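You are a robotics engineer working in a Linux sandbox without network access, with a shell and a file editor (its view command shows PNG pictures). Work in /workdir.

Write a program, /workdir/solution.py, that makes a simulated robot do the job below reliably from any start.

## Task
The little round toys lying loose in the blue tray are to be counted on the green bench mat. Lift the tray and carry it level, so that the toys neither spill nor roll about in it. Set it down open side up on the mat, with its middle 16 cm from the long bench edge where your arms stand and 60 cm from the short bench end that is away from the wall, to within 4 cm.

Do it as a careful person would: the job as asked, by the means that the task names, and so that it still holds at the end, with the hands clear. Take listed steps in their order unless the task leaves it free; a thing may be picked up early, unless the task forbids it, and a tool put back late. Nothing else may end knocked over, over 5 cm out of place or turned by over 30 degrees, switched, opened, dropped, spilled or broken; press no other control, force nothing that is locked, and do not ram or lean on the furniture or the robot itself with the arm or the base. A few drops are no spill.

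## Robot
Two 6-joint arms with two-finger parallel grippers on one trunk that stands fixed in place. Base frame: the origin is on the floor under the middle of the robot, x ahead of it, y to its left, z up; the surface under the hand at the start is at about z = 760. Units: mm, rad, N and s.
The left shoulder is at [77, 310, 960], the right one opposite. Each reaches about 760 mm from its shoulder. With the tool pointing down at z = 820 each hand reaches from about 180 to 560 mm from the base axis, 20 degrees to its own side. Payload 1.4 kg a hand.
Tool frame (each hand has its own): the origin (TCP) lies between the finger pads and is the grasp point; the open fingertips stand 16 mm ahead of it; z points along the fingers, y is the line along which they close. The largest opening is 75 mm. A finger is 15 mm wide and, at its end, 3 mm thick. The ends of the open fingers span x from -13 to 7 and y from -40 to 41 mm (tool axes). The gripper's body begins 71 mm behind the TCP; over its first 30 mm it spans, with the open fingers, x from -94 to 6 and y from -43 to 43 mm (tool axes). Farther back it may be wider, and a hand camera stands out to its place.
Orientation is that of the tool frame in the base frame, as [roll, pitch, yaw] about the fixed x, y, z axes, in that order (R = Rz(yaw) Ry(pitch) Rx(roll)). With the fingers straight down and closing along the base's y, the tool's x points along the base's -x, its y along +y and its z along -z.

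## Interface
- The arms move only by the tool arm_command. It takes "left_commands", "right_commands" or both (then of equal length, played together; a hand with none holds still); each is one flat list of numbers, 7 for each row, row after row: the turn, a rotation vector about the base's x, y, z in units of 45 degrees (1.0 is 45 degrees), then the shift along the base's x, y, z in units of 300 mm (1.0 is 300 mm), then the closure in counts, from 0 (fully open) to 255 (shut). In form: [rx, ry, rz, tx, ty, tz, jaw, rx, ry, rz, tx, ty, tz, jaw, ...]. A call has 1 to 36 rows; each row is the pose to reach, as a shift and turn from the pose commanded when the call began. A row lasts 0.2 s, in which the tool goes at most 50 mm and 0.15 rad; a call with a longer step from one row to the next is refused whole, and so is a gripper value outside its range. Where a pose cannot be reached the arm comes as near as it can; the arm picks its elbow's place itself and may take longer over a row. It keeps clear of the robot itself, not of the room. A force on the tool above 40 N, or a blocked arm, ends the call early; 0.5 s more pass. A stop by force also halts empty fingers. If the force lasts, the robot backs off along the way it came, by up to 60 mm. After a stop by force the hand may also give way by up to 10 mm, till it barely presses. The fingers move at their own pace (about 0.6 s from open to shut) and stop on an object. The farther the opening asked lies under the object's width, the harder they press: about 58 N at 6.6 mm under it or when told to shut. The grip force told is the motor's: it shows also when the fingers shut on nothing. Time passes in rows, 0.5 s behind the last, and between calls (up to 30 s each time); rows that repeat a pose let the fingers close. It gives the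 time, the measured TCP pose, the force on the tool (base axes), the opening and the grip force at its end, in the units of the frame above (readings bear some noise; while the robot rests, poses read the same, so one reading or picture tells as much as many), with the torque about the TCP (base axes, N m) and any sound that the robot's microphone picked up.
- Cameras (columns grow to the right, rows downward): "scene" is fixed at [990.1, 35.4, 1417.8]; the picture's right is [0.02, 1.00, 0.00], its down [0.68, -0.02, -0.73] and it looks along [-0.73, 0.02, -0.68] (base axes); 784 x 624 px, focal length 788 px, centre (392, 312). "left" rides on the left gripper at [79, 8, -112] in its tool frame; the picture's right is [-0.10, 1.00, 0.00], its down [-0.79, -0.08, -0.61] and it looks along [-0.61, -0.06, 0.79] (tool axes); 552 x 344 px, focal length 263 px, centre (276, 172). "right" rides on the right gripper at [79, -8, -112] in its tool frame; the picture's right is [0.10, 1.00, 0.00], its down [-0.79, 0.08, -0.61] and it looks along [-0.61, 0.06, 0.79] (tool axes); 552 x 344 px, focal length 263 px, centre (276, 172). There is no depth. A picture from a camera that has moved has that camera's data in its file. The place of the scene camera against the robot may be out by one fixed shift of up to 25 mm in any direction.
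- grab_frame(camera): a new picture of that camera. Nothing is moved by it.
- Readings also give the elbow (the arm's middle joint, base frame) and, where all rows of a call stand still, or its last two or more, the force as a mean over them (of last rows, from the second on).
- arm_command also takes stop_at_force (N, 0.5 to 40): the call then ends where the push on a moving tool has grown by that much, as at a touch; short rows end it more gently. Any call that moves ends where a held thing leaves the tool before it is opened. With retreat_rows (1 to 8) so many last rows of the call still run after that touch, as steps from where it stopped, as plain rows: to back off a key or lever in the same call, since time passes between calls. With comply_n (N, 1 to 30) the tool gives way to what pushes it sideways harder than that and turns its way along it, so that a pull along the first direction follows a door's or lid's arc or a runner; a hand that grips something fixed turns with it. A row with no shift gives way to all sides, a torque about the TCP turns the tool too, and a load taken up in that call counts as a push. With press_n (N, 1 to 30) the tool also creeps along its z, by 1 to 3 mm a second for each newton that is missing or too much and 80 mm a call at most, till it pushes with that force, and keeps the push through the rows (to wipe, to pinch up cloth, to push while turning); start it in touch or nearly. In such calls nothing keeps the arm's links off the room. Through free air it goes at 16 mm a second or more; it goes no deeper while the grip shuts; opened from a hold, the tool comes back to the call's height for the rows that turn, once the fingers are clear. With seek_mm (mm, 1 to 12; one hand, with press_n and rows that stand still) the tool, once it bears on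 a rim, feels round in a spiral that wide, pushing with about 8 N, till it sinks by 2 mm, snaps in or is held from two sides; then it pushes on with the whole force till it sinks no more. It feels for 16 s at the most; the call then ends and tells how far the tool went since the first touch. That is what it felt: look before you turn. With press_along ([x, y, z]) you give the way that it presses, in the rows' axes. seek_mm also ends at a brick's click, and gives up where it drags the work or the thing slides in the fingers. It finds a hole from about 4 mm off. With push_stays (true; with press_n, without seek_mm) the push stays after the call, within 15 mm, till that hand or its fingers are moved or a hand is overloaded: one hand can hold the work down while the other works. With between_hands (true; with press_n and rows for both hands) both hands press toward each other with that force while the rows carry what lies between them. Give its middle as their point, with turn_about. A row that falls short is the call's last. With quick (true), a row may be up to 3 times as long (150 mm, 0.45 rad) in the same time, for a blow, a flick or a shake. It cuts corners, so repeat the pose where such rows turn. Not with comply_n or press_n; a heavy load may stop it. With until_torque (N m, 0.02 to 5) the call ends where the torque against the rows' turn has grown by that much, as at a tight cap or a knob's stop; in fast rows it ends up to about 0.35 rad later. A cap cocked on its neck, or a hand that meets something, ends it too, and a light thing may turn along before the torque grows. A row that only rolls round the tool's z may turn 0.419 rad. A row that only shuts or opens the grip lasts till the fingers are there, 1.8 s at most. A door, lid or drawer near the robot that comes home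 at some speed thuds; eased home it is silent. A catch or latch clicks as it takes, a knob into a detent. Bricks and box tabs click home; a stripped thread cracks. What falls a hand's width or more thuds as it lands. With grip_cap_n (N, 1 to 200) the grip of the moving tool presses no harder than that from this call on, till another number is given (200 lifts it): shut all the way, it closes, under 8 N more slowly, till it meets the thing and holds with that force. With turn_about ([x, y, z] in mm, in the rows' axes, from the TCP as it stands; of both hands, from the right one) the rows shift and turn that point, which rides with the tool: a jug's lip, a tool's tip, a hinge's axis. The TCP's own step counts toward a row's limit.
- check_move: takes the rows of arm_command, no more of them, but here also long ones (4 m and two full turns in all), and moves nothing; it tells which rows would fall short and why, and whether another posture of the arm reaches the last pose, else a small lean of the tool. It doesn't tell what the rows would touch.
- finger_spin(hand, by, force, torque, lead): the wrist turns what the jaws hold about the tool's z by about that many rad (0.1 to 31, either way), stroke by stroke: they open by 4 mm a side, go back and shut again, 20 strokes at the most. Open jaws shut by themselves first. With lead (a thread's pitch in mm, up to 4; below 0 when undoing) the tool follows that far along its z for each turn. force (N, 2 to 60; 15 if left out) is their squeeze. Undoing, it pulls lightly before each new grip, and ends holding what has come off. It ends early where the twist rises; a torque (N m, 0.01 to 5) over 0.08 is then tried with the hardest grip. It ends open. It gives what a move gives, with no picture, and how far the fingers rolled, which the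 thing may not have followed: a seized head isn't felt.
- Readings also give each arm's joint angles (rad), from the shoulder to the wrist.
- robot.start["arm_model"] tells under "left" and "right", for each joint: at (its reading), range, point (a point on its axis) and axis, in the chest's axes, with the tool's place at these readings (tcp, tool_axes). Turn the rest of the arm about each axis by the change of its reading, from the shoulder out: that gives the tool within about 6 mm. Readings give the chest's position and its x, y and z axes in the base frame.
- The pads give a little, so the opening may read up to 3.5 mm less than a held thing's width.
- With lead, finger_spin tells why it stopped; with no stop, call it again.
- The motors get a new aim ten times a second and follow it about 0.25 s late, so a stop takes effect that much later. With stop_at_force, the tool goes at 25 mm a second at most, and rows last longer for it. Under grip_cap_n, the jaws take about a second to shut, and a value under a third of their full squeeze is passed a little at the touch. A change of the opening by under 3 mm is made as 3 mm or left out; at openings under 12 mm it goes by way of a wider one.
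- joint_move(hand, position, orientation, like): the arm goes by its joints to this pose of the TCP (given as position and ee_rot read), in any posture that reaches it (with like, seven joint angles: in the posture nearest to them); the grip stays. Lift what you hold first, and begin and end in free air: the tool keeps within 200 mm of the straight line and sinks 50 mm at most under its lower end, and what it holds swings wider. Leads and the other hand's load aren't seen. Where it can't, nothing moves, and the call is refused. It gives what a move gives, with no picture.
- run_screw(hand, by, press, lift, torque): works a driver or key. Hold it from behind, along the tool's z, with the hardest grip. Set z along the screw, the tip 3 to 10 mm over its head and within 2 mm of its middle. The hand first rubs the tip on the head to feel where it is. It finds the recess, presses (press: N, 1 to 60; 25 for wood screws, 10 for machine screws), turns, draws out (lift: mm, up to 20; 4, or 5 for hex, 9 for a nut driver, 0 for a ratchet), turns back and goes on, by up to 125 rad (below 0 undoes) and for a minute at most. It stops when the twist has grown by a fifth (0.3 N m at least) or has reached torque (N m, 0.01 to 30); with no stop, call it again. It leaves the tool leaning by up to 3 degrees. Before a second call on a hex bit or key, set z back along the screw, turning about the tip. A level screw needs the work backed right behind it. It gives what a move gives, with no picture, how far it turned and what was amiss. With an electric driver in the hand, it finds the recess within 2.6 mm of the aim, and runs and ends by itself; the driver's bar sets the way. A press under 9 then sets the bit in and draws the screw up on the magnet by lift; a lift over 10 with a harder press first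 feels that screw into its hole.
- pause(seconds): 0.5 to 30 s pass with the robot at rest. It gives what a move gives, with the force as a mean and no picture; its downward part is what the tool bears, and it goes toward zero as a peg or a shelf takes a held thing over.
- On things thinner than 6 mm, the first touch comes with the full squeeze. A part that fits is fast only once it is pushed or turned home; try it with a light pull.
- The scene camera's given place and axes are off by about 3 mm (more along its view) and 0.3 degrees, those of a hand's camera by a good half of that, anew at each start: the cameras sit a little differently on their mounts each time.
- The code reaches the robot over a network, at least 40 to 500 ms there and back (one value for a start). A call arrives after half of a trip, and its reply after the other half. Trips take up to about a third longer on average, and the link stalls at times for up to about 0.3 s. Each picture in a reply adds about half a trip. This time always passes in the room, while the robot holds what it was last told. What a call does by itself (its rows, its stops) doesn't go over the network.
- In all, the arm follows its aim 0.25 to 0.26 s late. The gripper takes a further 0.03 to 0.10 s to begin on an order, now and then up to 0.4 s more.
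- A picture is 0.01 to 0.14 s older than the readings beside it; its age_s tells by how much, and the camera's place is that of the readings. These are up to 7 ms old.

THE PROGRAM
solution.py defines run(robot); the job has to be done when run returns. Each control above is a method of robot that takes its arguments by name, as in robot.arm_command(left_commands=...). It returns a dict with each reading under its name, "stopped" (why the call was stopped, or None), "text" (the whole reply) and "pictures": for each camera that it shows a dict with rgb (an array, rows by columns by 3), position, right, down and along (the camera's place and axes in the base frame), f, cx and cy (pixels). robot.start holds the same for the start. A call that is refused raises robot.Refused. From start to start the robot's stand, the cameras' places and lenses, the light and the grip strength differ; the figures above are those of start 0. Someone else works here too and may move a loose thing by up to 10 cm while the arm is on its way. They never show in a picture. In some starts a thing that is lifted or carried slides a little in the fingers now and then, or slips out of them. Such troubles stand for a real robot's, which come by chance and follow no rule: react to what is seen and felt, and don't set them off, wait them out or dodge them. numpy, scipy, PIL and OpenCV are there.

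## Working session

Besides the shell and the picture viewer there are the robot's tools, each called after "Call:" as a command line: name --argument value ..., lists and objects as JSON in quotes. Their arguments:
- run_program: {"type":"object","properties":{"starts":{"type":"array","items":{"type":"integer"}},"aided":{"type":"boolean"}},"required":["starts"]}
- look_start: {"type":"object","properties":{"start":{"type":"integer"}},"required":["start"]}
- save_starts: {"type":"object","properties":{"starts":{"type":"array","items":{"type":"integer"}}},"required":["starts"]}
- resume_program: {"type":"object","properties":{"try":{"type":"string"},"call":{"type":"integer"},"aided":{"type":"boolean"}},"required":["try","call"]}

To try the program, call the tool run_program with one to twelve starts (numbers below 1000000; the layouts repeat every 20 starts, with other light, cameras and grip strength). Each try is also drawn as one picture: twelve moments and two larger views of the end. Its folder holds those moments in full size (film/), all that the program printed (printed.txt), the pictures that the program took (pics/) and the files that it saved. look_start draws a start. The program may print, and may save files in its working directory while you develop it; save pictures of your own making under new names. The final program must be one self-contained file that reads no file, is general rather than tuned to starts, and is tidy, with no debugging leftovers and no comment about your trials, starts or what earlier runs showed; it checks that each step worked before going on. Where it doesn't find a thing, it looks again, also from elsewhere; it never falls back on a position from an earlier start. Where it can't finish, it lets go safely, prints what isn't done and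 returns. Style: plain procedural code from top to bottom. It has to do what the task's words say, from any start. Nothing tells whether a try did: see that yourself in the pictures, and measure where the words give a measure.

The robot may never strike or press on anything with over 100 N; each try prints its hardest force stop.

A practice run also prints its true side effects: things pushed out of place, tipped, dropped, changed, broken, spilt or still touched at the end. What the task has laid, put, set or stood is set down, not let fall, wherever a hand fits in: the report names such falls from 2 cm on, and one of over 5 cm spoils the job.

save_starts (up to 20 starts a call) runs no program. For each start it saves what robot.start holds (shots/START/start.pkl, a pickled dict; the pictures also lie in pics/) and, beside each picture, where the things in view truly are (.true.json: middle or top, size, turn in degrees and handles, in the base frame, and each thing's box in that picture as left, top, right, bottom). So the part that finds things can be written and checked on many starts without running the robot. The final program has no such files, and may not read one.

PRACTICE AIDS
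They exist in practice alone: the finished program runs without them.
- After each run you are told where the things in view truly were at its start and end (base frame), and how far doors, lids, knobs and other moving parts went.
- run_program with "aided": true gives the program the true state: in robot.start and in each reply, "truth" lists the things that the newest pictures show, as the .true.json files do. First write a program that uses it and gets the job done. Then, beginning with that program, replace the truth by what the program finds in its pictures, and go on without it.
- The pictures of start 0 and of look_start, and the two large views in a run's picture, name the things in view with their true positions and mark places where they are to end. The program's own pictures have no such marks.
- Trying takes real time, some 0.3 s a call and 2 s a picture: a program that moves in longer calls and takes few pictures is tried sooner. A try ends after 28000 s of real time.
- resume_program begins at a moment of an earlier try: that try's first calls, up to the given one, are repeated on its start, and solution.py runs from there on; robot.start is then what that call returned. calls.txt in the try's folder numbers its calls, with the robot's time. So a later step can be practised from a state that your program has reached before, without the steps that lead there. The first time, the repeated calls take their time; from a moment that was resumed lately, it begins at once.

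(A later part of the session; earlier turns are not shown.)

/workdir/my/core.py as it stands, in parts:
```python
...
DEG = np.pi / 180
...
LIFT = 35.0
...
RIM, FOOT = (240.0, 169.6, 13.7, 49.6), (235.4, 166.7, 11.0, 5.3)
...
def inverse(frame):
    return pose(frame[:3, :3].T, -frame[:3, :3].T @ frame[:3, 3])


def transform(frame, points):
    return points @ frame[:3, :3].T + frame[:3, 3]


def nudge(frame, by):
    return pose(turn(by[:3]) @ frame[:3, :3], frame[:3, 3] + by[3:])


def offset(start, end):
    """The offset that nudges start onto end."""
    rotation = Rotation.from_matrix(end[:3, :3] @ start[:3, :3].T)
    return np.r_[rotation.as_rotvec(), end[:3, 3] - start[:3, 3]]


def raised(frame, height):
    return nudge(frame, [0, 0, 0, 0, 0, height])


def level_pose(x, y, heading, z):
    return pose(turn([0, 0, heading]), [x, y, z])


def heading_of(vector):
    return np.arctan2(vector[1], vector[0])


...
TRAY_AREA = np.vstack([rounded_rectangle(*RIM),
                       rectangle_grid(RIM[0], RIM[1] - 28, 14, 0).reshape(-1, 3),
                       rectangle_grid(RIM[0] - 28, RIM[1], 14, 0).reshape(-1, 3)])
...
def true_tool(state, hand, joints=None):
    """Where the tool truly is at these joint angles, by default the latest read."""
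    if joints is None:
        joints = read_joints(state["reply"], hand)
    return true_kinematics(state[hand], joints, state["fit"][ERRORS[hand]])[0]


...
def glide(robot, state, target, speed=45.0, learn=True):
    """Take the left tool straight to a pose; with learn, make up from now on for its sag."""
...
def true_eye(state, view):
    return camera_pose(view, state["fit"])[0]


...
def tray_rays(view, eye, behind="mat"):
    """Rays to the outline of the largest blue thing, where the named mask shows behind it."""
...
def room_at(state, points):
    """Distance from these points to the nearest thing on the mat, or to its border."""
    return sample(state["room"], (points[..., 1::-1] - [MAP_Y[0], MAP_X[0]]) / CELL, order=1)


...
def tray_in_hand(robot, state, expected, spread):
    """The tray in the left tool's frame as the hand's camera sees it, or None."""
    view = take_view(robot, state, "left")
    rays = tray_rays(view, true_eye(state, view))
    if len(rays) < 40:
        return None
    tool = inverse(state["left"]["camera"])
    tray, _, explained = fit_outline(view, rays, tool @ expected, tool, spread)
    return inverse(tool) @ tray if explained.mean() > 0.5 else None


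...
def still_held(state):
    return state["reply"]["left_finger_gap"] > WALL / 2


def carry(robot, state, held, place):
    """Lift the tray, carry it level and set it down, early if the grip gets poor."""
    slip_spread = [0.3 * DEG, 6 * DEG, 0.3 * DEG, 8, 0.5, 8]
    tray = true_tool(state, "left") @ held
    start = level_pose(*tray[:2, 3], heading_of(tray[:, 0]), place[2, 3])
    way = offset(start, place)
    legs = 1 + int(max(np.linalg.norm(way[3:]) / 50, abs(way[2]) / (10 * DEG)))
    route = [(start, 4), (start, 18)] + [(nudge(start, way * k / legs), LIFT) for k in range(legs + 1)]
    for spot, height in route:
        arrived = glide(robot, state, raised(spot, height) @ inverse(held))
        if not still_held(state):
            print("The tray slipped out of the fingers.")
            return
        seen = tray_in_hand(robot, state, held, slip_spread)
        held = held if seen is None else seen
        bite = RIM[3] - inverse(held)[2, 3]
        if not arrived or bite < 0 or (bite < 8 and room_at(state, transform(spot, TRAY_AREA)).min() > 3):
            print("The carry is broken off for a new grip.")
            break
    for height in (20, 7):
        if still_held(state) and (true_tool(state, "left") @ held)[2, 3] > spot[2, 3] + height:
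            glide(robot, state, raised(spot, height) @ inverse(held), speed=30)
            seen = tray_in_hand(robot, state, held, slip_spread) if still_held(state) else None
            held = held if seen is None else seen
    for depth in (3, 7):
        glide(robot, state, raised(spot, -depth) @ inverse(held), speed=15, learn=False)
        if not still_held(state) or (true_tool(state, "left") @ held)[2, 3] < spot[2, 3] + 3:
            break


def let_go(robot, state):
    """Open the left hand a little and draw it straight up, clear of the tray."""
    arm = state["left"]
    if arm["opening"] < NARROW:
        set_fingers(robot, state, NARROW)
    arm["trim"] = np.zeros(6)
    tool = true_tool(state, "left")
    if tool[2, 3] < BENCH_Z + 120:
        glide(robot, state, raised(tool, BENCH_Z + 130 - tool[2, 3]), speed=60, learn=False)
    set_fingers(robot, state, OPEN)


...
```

```bash
cd /workdir && cat my/dbg.py; cat my/summ.py; cat my/show.sh; ls runs
```

```text
# ---- development wrapper
import pickle as _pk, time as _tm, traceback as _tb
_run=run
def run(robot):
    np.set_printoptions(precision=1,suppress=True,linewidth=200)
    LOG=[('start',None,robot.start)];OUT=open('dbg.txt','w');G=globals()
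    def P(*a): print(*a,file=OUT,flush=True)
    def tr(r):
        return ' '.join(f"{'T' if 'tray' in t['name'] else 'b'}{t['centre']}"+(f"y{t['yaw']} tilt{t['tilt']} {t['foot_top_z']}" if 'tray' in t['name'] else '') for t in r.get('truth') or [] if 'tray' in t['name'] or 'toy' in t['name']).replace('.0','')
    class R:
        start=robot.start;Refused=robot.Refused
        def arm_command(s,**k):
            r=robot.arm_command(**k);LOG.append(('arm',k,dict(r)))
            ex=[l for l in r['text'].split('\n') if not l.startswith(('left_','right_','chest','time','left joints','right joints'))]
            if ex or r['stopped']: P('  !!',r['time'],r['stopped'],ex)
            return r
        def grab_frame(s,**k):
            r=robot.grab_frame(**k);LOG.append(('grab',k,dict(r)));return r
        def __getattr__(s,n): return getattr(robot,n)
    def wrap(name,after):
        f=G[name]
        def g(*a,**k):
            t=_tm.process_time();r=f(*a,**k);after(r,_tm.process_time()-t,*a,**k);return r
        G[name]=g
    def fp(T): return None if T is None else np.r_[T[:3,3],np.degrees([heading_of(T[:,0]),tilt_of(T)])]
    last=[0,0]
    def a_look(v,t,robot,s,cam,afresh=False):
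        new=len(s['sights'])>last[1];x=s['sights'][-1] if new else {}
        P(len(LOG)-1,'look',cam,[k for k in('tray','edge','end') if k in x],x.get('spot'),'dcost %.1f'%(s['cost']-last[0]),'tray',fp(tray_pose(s)),'goal',goal_point(s),'h%.1f'%np.degrees(s['fit'][BENCH][0]),'cpu%.1f'%t,tr(LOG[-1][2]));last[:]=s['cost'],len(s['sights'])
    wrap('look',a_look)
    def a_glide(ok,t,robot,s,target,**k):
        e=offset(target,true_tool(s,'left'))
        P(len(LOG)-1,'glide t%.1f'%s['reply']['time'],ok,target[:3,3],'err',np.degrees(e[:3]),e[3:],'trim',np.degrees(s['left']['trim']),'gap',s['reply']['left_finger_gap'],'F',s['reply']['left_force'])
    wrap('glide',a_glide)
    def a_hand(r,t,robot,s,exp,sp):
        e=None if r is None else offset(np.eye(4),r@inverse(exp))
        P(len(LOG)-1,'  inhand',None if r is None else (np.degrees(e[:3]),e[3:],fp(true_tool(s,'left')@r)),tr(LOG[-1][2]))
    wrap('tray_in_hand',a_hand)
    def a_plan(r,t,s,toys):
        g=tray_pose(s)@r[0]
        P('plan cpu%.1f'%t,'grip',r[0][:3,3],'head %.0f lean %.0f'%(np.degrees(heading_of(-g[:,0])),np.degrees(np.arcsin(-g[2,0]))),'place',fp(r[1]),'shift',r[1][:3,3]-goal_point(s),'room %.0f'%room_at(s,transform(r[1],TRAY_AREA)).min(),'toycells',len(toys))
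        im=cv2.applyColorMap((s['room']*4).clip(0,255).astype(np.uint8),cv2.COLORMAP_VIRIDIS);im[s['room']<=0]=0
        for T,c in((r[1],(0,0,255)),(tray_pose(s),(255,255,255))):
            for p in transform(T,TRAY_AREA[:20]): im[int(p[0]/CELL),int((p[1]+600)/CELL)]=c
        for p in transform(tray_pose(s),toys): im[int(p[0]/CELL),int((p[1]+600)/CELL)]=(255,0,255)
        cv2.imwrite('room%d.png'%len(LOG),cv2.resize(im[::-1,::-1],None,fx=3,fy=3,interpolation=0))
    wrap('plan_carry',a_plan)
    try: _run(R())
    except Exception: P(_tb.format_exc());raise
    finally: _pk.dump(LOG,open('log.pkl','wb'))
import pickle,glob,sys,numpy as np,re
GO={636:(361,-163),601:(325.5,-127.5),566:(290,-92)}
for d in sorted(glob.glob(f'/workdir/runs/{sys.argv[1]}_*'),key=lambda d:int(d.split('start')[-1])):
    try: L=pickle.load(open(d+'/log.pkl','rb'))
    except Exception as e: print(d,e);continue
    T=[];rel=[]
    for i,(k,a,r) in enumerate(L):
        if k=='arm': continue
        tr=[t for t in r.get('truth') or [] if 'tray' in t['name']];toys=[t for t in r.get('truth') or [] if 'toy' in t['name']]
        if tr:
            t=tr[0];T.append((i,*t['centre'],t['yaw'],t['tilt'],t['foot_top_z'][0]))
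            if len(toys)==2:
                c,s=np.cos(np.radians(t['yaw'])),np.sin(np.radians(t['yaw']))
                rel.append((i,np.array([[[c,s],[-s,c]]@(np.array(b['centre'][:2])-t['centre'][:2]) for b in toys]),max(b['tilt'] for b in toys)))
    if not T: continue
    T=np.array(T);g=GO[min(GO,key=lambda x:abs(x-T[0,1]))]
    def dd(a,b): return min(np.linalg.norm(a-b,axis=1).max(),np.linalg.norm(a-b[::-1],axis=1).max())
    ev=[(b[0],round(dd(a[1],b[1])),b[2]) for a,b in zip(rel,rel[1:]) if dd(a[1],b[1])>3]
    txt=open(d+'/dbg.txt').read()
    mv=[(int(b[0]),(b[1:3]-a[1:3]).tolist(),b[4]-a[4]) for a,b in zip(T,T[1:]) if np.linalg.norm(b[1:3]-a[1:3])>10 and a[6]<761 and b[6]<761]
    sl=[(int(m[0]),float(m[1])) for m in re.findall(r'(\d+)   inhand \(array\(\[[^]]*\]\), array\(\[[^,]*,[^,]*,([^]]*)\]',txt) if abs(float(m[1]))>3.5]
    print(d.split('/')[-1],'calls',len(L),'err',round(np.linalg.norm(T[-1,1:3]-g)),'yaw',T[-1,4],'maxtilt',T[:,5].max(),'maxlift',T[:,6].max()-760,'plans',txt.count('plan cpu'),'out',[int(i) for i,(k,a,r) in enumerate(L) if k=='arm' and r['stopped']],'slides',sl,'toymoves',ev,'moved',mv,'None',txt.count('inhand None'))
#!/bin/bash
sed -n "$2p" /workdir/runs/$1/dbg.txt | sed -E 's/array//g; s/trim \[[^]]*\]//; s/cpu[0-9.]*//; s/ b\[[^]]*\]//g; s/ +/ /g; s/\[ /[/g; s/\x27//g' | cut -c1-220
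002_start1
003_start1
004_start1
005_start1
006_start0
006_start1
006_start2
006_start3
006_start4
007_start0
008_start1
008_start2
008_start3
009_start10
009_start11
009_start12
009_start3
009_start4
009_start5
009_start6
009_start7
009_start8
009_start9
```

```bash
cd /workdir && sed -n 345,660p my/core.py
```

```text
def camera_pose(view, fit):
    """Where the camera of a view truly was, and how each of its errors nudges it."""
    errors = fit[ERRORS[view["camera"]]]
    if not view["arm"]:
        return nudge(view["eye"], errors[12:]), np.c_[np.zeros((6, 12)), np.eye(6)]
    tool, _, effect = true_kinematics(view["arm"], view["joints"], errors)
    eye = tool @ inverse(kinematics(view["arm"], view["joints"])[0]) @ view["eye"]
    return eye, np.r_[effect[:3], effect[3:] + np.cross(effect[:3].T, eye[:3, 3] - tool[:3, 3]).T]


def true_eye(state, view):
    return camera_pose(view, state["fit"])[0]


def rays_of(view, pixels):
    rays = np.c_[(pixels - view["centre"]) / view["focal"], np.ones(len(pixels))]
    return rays / np.linalg.norm(rays, axis=1, keepdims=True)


def pixels_of(view, eye, points):
    local = transform(inverse(eye), points)
    return view["centre"] + view["focal"] * local[..., :2] / np.maximum(local[..., 2:], 1e-3)


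def spots_of(eye, rays, height):
    """Where rays meet a level plane; those that miss it end far away."""
    ways = rays @ eye[:3, :3].T
    return eye[:3, 3] + ways * (eye[2, 3] - height) / np.maximum(-ways[:, 2:], 1e-3)


def sample(image, pixels, order=0):
    return map_coordinates(image, [pixels[..., 1], pixels[..., 0]], order=order)


def border_of(mask, contrast):
    """Points along the outer borders of a mask, to a part of a pixel, with outward normals."""
    points, normals = [np.zeros((0, 2))], [np.zeros((0, 2))]
    for contour in cv2.findContours(mask, cv2.RETR_EXTERNAL, cv2.CHAIN_APPROX_NONE)[0]:
        if len(contour) > 60:
            contour = contour[:, 0].astype(float)
            along = np.roll(contour, -4, axis=0) - np.roll(contour, 4, axis=0)
            along /= np.linalg.norm(along, axis=1, keepdims=True) + 1e-9
            points.append(contour[::2])
            normals.append(np.c_[-along[:, 1], along[:, 0]][::2])
    points, normals = np.vstack(points), np.vstack(normals)
    inside = np.all((points > 5) & (points < np.array(mask.shape[::-1]) - 6), axis=1)
    points, normals = points[inside], normals[inside]
    steps = np.arange(-3.5, 4.6, 0.5)
    profile = sample(contrast, points[:, None] + normals[:, None] * steps[:, None], order=1)
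    inner, outer = profile[:, :3].mean(1, keepdims=True), profile[:, -3:].mean(1, keepdims=True)
    covered = np.clip((profile - outer) / (inner - outer + 1e-6), 0, 1).sum(1, keepdims=True)
    return points + normals * (steps[0] + 0.5 * covered - 0.25), normals


def tray_rays(view, eye, behind="mat"):
    """Rays to the outline of the largest blue thing, where the named mask shows behind it."""
    blue = view["blue"] & view["clear"]
    points, normals = border_of(blue, view["rgb"][..., 2] - view["rgb"][..., 1])
    _, labels, stats, centres = cv2.connectedComponentsWithStats(blue)
    spots = spots_of(eye, rays_of(view, centres), BENCH_Z + RIM[3] / 2)
    parts = sample(labels, points - 3 * normals)
    keep = (parts > 0) & (stats[parts, 4] > 150) & (np.linalg.norm(spots[parts, :2], axis=1) < 1100)
    # The outline is convex, so borders inside a part's hull are those of toys or things in front.
    hulls = [cv2.convexHull(part) for part in cv2.findContours(blue, cv2.RETR_EXTERNAL, cv2.CHAIN_APPROX_SIMPLE)[0]]
    keep &= sample(cv2.polylines(np.zeros_like(blue), hulls, True, 1, thickness=7), points) > 0
    for distance in (4, 6):
        keep &= sample(view[behind] & view["clear"], points + distance * normals) > 0
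    if keep.any():
        main = np.bincount(parts[keep]).argmax()
        keep &= np.linalg.norm(spots[parts] - spots[main], axis=1) < RIM[0]
    return rays_of(view, points[keep])


def outline_misfit(view, rays, tray):
    """How many pixels the rays pass outside the tray, given in the camera's frame."""
    corners = transform(tray, TRAY_SHAPE)
    upright = corners @ tray[:3, :3]
    hull = cv2.convexHull((upright[:, :2] / -upright[:, 2:]).astype(np.float32), returnPoints=False)
    corners = corners[hull[:, 0]]
    normals = np.cross(corners, np.roll(corners, -1, axis=0))
    normals /= np.linalg.norm(normals, axis=1, keepdims=True) + 1e-9
    normals *= -np.sign(normals @ corners.mean(0))[:, None]
    return view["focal"] * (rays @ normals.T).max(1)


def fit_outline(view, rays, guess, pivot, spread):
    """Move a guess of the tray about a pivot till it fits the rays; all in the camera's frame.

    Gives the tray, the cost of the fit and the mask of the rays that it explains.
    """
    spread, from_pivot = np.array(spread), inverse(pivot) @ guess

    def tray_at(x):
        return pivot @ nudge(np.eye(4), x * spread) @ from_pivot

    def residuals(x, scale):
        misfit = outline_misfit(view, rays, tray_at(x)) / scale
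        return np.r_[np.sign(misfit) * np.sqrt(np.log1p(misfit ** 2)), x * min(1.0, 1.5 / scale)]

    x = np.zeros(6)
    for scale in (10.0, 2.5, 0.7):
        result = least_squares(residuals, x, args=(scale,), max_nfev=25, ftol=1e-4)
        x = result.x
    return tray_at(x), result.cost, np.abs(outline_misfit(view, rays, tray_at(x))) < 1.5


def sight_tray(state, view):
    """The standing tray in the camera's frame with the weights of that sight, or None."""
    eye = true_eye(state, view)
    rays = tray_rays(view, eye)
    if len(rays) < 50:
        return None
    spots = spots_of(eye, rays, BENCH_Z + RIM[3] * 0.7)
    (x, y), _, angle = cv2.minAreaRect(spots[:, :2].astype(np.float32))
    guesses = [level_pose(x, y, (angle + extra) * DEG, BENCH_Z) for extra in (0, 90)]
    if tray_pose(state) is not None:
        guesses.append(tray_pose(state))
    spread = [3 * DEG, 3 * DEG, 30 * DEG, 80, 80, 15]
    fits = [fit_outline(view, rays, guess, guess, spread) for guess in inverse(eye) @ np.array(guesses)]
    tray, _, explained = min(fits, key=lambda fit: fit[1])
    if explained.mean() < 0.7:
        return None
    rays = rays[explained]
    steps = np.diag([1e-4] * 3 + [1e-2] * 3)
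    slopes = np.array([(outline_misfit(view, rays, nudge(tray, step))
                        - outline_misfit(view, rays, tray)) / step.sum() for step in steps]).T
    # Neighbouring points share their errors: together they count as 25, each good to 0.35 px.
    weights = np.linalg.qr(slopes, mode="r") * np.sqrt(25 / len(rays)) / 0.35
    return {"tray": tray, "weights": weights}


def sight_edges(state, view):
    """Straight borders with no mat beyond them, longest first: outward heading, offset, end rays."""
    eye = true_eye(state, view)
    points, normals = border_of(view["mat"], view["rgb"][..., 1] - view["rgb"][..., 0])
    rays = rays_of(view, points)
    keep = (sample(view["clear"], points) > 0) & (sample(view["blue"], points + 4 * normals) == 0)
    keep &= np.linalg.norm(spots_of(eye, rays, BENCH_Z) - eye[:3, 3], axis=1) < 1400
    for height in np.linspace(*PLATE[:, 2], 4):
        keep &= plate_distance(spots_of(eye, rays, height)) > 35
    rays = rays[keep]
    mat = rays_of(view, np.argwhere((view["mat"] & view["clear"])[::4, ::4])[:, ::-1] * 4.0)
    mat = mat[np.linalg.norm(spots_of(eye, mat, BENCH_Z) - eye[:3, 3], axis=1) < 1400]
    chance, edges = np.random.default_rng(0), []
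    while len(rays) >= 25 and len(mat) >= 100 and len(edges) < 3:
        planes = np.cross(*rays[chance.integers(len(rays), size=(2, 1500))])
        planes = planes[np.linalg.norm(planes, axis=1) > 0.03]
        planes /= np.linalg.norm(planes, axis=1, keepdims=True)
        near = np.abs(planes @ rays.T) * view["focal"] < 0.8
        if not len(planes) or near.sum(1).max() < 25:
            break
        line = rays[near[near.sum(1).argmax()]]
        _, along, plane = np.linalg.svd(line, full_matrices=False)[2]
        plane = plane * -np.sign(plane @ mat.mean(0))
        rays = rays[np.abs(rays @ plane) * view["focal"] > 2.5]
        if np.mean(mat @ plane * view["focal"] > 4) < 0.02:
            ends = line[np.argsort(line @ along)[[len(line) // 8, -len(line) // 8]]]
            ends = ends - np.outer(ends @ plane, plane)
            heading = heading_of(eye[:3, :3] @ plane)
            edges.append((heading, spots_of(eye, ends, BENCH_Z)[0] @ direction(heading), ends))
    return edges


def sight_toys(state, view, tray):
    """Points in the tray's frame that toys cover."""
    grid = rectangle_grid(RIM[0] - 14, RIM[1] - 14, 3, TOY_HEIGHT)
    pixels = pixels_of(view, true_eye(state, view), transform(tray, grid))
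    tint, blue = sample(view["tint"], pixels), sample(view["blue"], pixels) > 0
    if not blue.any():
        return np.zeros((0, 3))
    other = (np.abs(tint - np.median(tint[blue])) > 0.2) & (sample(view["coloured"], pixels) > 0)
    other = cv2.morphologyEx(other.astype(np.uint8), cv2.MORPH_CLOSE, np.ones((3, 3)))
    return grid[cv2.morphologyEx(other, cv2.MORPH_OPEN, np.ones((5, 5))) > 0]


# ---------------------------------------------------------------- the fit

def tray_pose(state):
    """Where the tray was last seen standing."""
    if len(state["fit"]) == BENCH.stop:
        return None
    return level_pose(*state["fit"][-3:], state["fit"][BENCH][3])


def goal_point(state):
    heading, edge, end, top = state["fit"][BENCH]
    return ((edge - FROM_EDGE) * direction(heading)
            + (end - FROM_END) * direction(heading + np.pi / 2) + [0, 0, top])


def sight_misfit(sight, eye, values):
    """Weighted misfit of one picture; the values are a nudge of the eye, the bench and the tray's spot."""
    eye = nudge(eye, values[:6])
    heading, edge, end, top = values[6:10]
    parts = []
    if "tray" in sight:
        tray = inverse(eye) @ level_pose(*values[10:], top)
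        if tray[:3, 0] @ sight["tray"][:3, 0] < 0:
            tray = tray @ level_pose(0, 0, np.pi, 0)
        parts.append(sight["weights"] @ offset(sight["tray"], tray))
    for name, outward, reach in (("edge", heading, edge), ("end", heading + np.pi / 2, end)):
        if name in sight:
            plane = np.cross(reach * direction(outward) + [0, 0, top] - eye[:3, 3],
                             direction(outward + np.pi / 2))
            plane = plane @ eye[:3, :3] / np.linalg.norm(plane)
            parts.append(sight[name] @ plane * sight["focal"] / 0.3)
    return np.concatenate(parts)


def adjust(sights, fit):
    """Fit camera errors, bench and tray spots to all sights. Gives the fit and its chi-square."""
    expected = np.r_[np.zeros(BENCH.start), fit[BENCH][:3], BENCH_Z, fit[BENCH.stop:]]
    spread = np.r_[HAND_SPREAD, HAND_SPREAD, SCENE_SPREAD, 1.0, 1e3, 1e3, 2.0,
                   np.full(len(fit) - BENCH.stop, 1e3)]
    steps = np.diag([1e-5] * 3 + [1e-2] * 3 + [1e-5, 1e-2, 1e-2, 1e-2, 1e-2, 1e-2, 1e-5])
    for _ in range(6):
        normal, gradient = np.diag(spread ** -2.0), (fit - expected) / spread ** 2
        cost = gradient @ (fit - expected)
        for sight in sights:
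            pick = np.zeros((13, len(fit)))
            eye, pick[:6, ERRORS[sight["camera"]]] = camera_pose(sight, fit)
            pick[6:10, BENCH] = np.eye(4)
            if "tray" in sight:
                pick[10:, sight["spot"]:sight["spot"] + 3] = np.eye(3)
            values = np.r_[np.zeros(6), pick[6:] @ fit]
            misfit = sight_misfit(sight, eye, values)
            slopes = np.array([(sight_misfit(sight, eye, values + step) - misfit) / step.sum()
                               for step in steps]).T
            jitter = slopes[:, :6] * PICTURE_SPREAD
            weight = np.linalg.inv(np.eye(len(misfit)) + jitter @ jitter.T)
            slopes = slopes @ pick
            normal = normal + slopes.T @ weight @ slopes
            gradient = gradient + slopes.T @ weight @ misfit
            cost += misfit @ weight @ misfit
        step = np.linalg.solve(normal, gradient)
        fit = fit - step
        if step @ gradient < 0.5:
            break
    return fit, cost


def times_seen(state, name, camera=None):
    return sum(name in sight and camera in (None, sight["camera"]) for sight in state["sights"])


def name_edges(state, edges):
    """Pick the long edge, which faces the robot, and the free end, which lies to its right."""
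    named = {}
    for heading, reach, rays in reversed(edges):
        off = wrapped(heading - state["fit"][BENCH][0])
        if not times_seen(state, "edge"):
            if reach < 0:
                named["edge"] = (heading, reach, rays)
        elif abs(off) < 12 * DEG and reach < 60:
            named["edge"] = (heading, reach, rays)
        elif abs(off - np.pi / 2) < 12 * DEG and reach > 0:
            named["end"] = (heading, reach, rays)
    return named


def look(robot, state, camera, afresh=False):
    """Take a picture and add to the fit as much of it as agrees with the others.

    A tray that does not agree with its last spot has been moved and gets a new
    one; with afresh it always does. The view tells whether it shows the tray.
    """
    view = take_view(robot, state, camera)
    state["views"].append(view)
    tray, edges = sight_tray(state, view), name_edges(state, sight_edges(state, view))
    spots = [None]
    if tray:
        spots = ["new", None] if afresh or tray_pose(state) is None else ["last", "new", None]
    readings = [(spot, edges) for spot in spots if spot] + [(spot, {}) for spot in spots if spot and edges]
    for spot, lines in readings + [(None, edges)] * bool(edges):
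        fit = state["fit"].copy()
        sight = {key: view[key] for key in ("camera", "eye", "arm", "joints", "focal")}
        if spot == "new":
            seen = true_eye(state, view) @ tray["tray"]
            fit = np.r_[fit, seen[:2, 3], heading_of(seen[:, 0])]
        if spot:
            sight.update(tray, spot=len(fit) - 3)
        sight.update({name: line[2] for name, line in lines.items()})
        if "edge" in lines and not times_seen(state, "edge"):
            fit[BENCH][:2] = lines["edge"][:2]
        if "end" in lines and not times_seen(state, "end"):
            fit[BENCH][2] = lines["end"][1]
        fit, cost = adjust(state["sights"] + [sight], fit)
        if cost < state["cost"] + 45:
            state.update(fit=fit, cost=cost, sights=state["sights"] + [sight])
            view["shows_tray"] = spot is not None
            return view
    view["shows_tray"] = False
    return view


# ---------------------------------------------------------------- looking round

def find_tray(robot, state):
    """See where the tray stands now, searching the bench with the hands if need be."""
    if look(robot, state, "scene")["shows_tray"]:
        return
    targets = [(560, 150), (420, -150), (650, 350), (650, -100), (330, 0)]
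    if tray_pose(state) is not None:
        targets.insert(0, tray_pose(state)[:2, 3])
    for target in targets:
        for hand in ("left", "right"):
            aim_camera(robot, state, hand, STATIONS[hand][0][0], [*target, BENCH_Z])
            if look(robot, state, hand)["shows_tray"]:
                return
    raise CannotFinish("the tray was not found")


def calibrate(robot, state):
    """Look at the tray and the long edge from several sides with each hand."""
```

```bash
cd /workdir && python3 - <<'E'
s=open('my/core.py').read()
s=s.replace('''    rays = tray_rays(view, true_eye(state, view))
    if len(rays) < 40:''','''    rays = tray_rays(view, true_eye(state, view), behind="clear")
    if len(rays) < 40:''')
s=s.replace("if explained.mean() > 0.5 else None","if explained.mean() > 0.65 else None")
old=s[s.index("def carry(robot, state, held, place):"):s.index("def let_go(robot, state):")]
new='''def check_slip(robot, state, held):
    """How the tray sits in the fingers now; it can only slide and swivel between them."""
    if not still_held(state):
        return held
    seen = tray_in_hand(robot, state, held, [0.3 * DEG, 6 * DEG, 0.3 * DEG, 8, 0.5, 8])
    return held if seen is None else seen


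def set_down(robot, state, held, spot):
    """Lower the tray till it stands on the mat."""
    for height in (20, 7):
        if still_held(state) and (true_tool(state, "left") @ held)[2, 3] > spot[2, 3] + height:
            glide(robot, state, raised(spot, height) @ inverse(held), speed=30)
            held = check_slip(robot, state, held)
    for depth in (3, 7):
        if still_held(state):
            glide(robot, state, raised(spot, -depth) @ inverse(held), speed=15, learn=False)
            if (true_tool(state, "left") @ held)[2, 3] < spot[2, 3] + 3:
                break


def carry(robot, state, held, place):
    """Lift the tray, carry it level and set it down, early if the grip gets poor."""
    tray = true_tool(state, "left") @ held
    start = level_pose(*tray[:2, 3], heading_of(tray[:, 0]), place[2, 3])
    way = offset(start, place)
    legs = 1 + int(max(np.linalg.norm(way[3:]) / 50, abs(way[2]) / (10 * DEG)))
    route = [(start, 4), (start, 18)] + [(nudge(start, way * k / legs), LIFT) for k in range(legs + 1)]
    try:
        for spot, height in route:
            arrived = glide(robot, state, raised(spot, height) @ inverse(held))
            if not still_held(state):
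                print("The tray slipped out of the fingers.")
                break
            held = check_slip(robot, state, held)
            bite = RIM[3] - inverse(held)[2, 3]
            if not arrived or bite < 0 or (bite < 8 and room_at(state, transform(spot, TRAY_AREA)).min() > 3):
                print("The carry is broken off for a new grip.")
                break
    finally:
        set_down(robot, state, held, spot)
    state["fit"] = np.r_[state["fit"], spot[:2, 3], heading_of(spot[:, 0])]


'''
s=s.replace(old,new)
s=s.replace('''            carry(robot, state, held, place)
            left_at = true_tool(state, "left") @ held
            state["fit"] = np.r_[state["fit"], left_at[:2, 3], heading_of(left_at[:, 0])]
''','''            carry(robot, state, held, place)
''')
open('my/core.py','w').write(s)
E
cat my/core.py my/dbg.py > solution.py; python3 -c "import ast;ast.parse(open('solution.py').read())"
```

```text
(no output)
```

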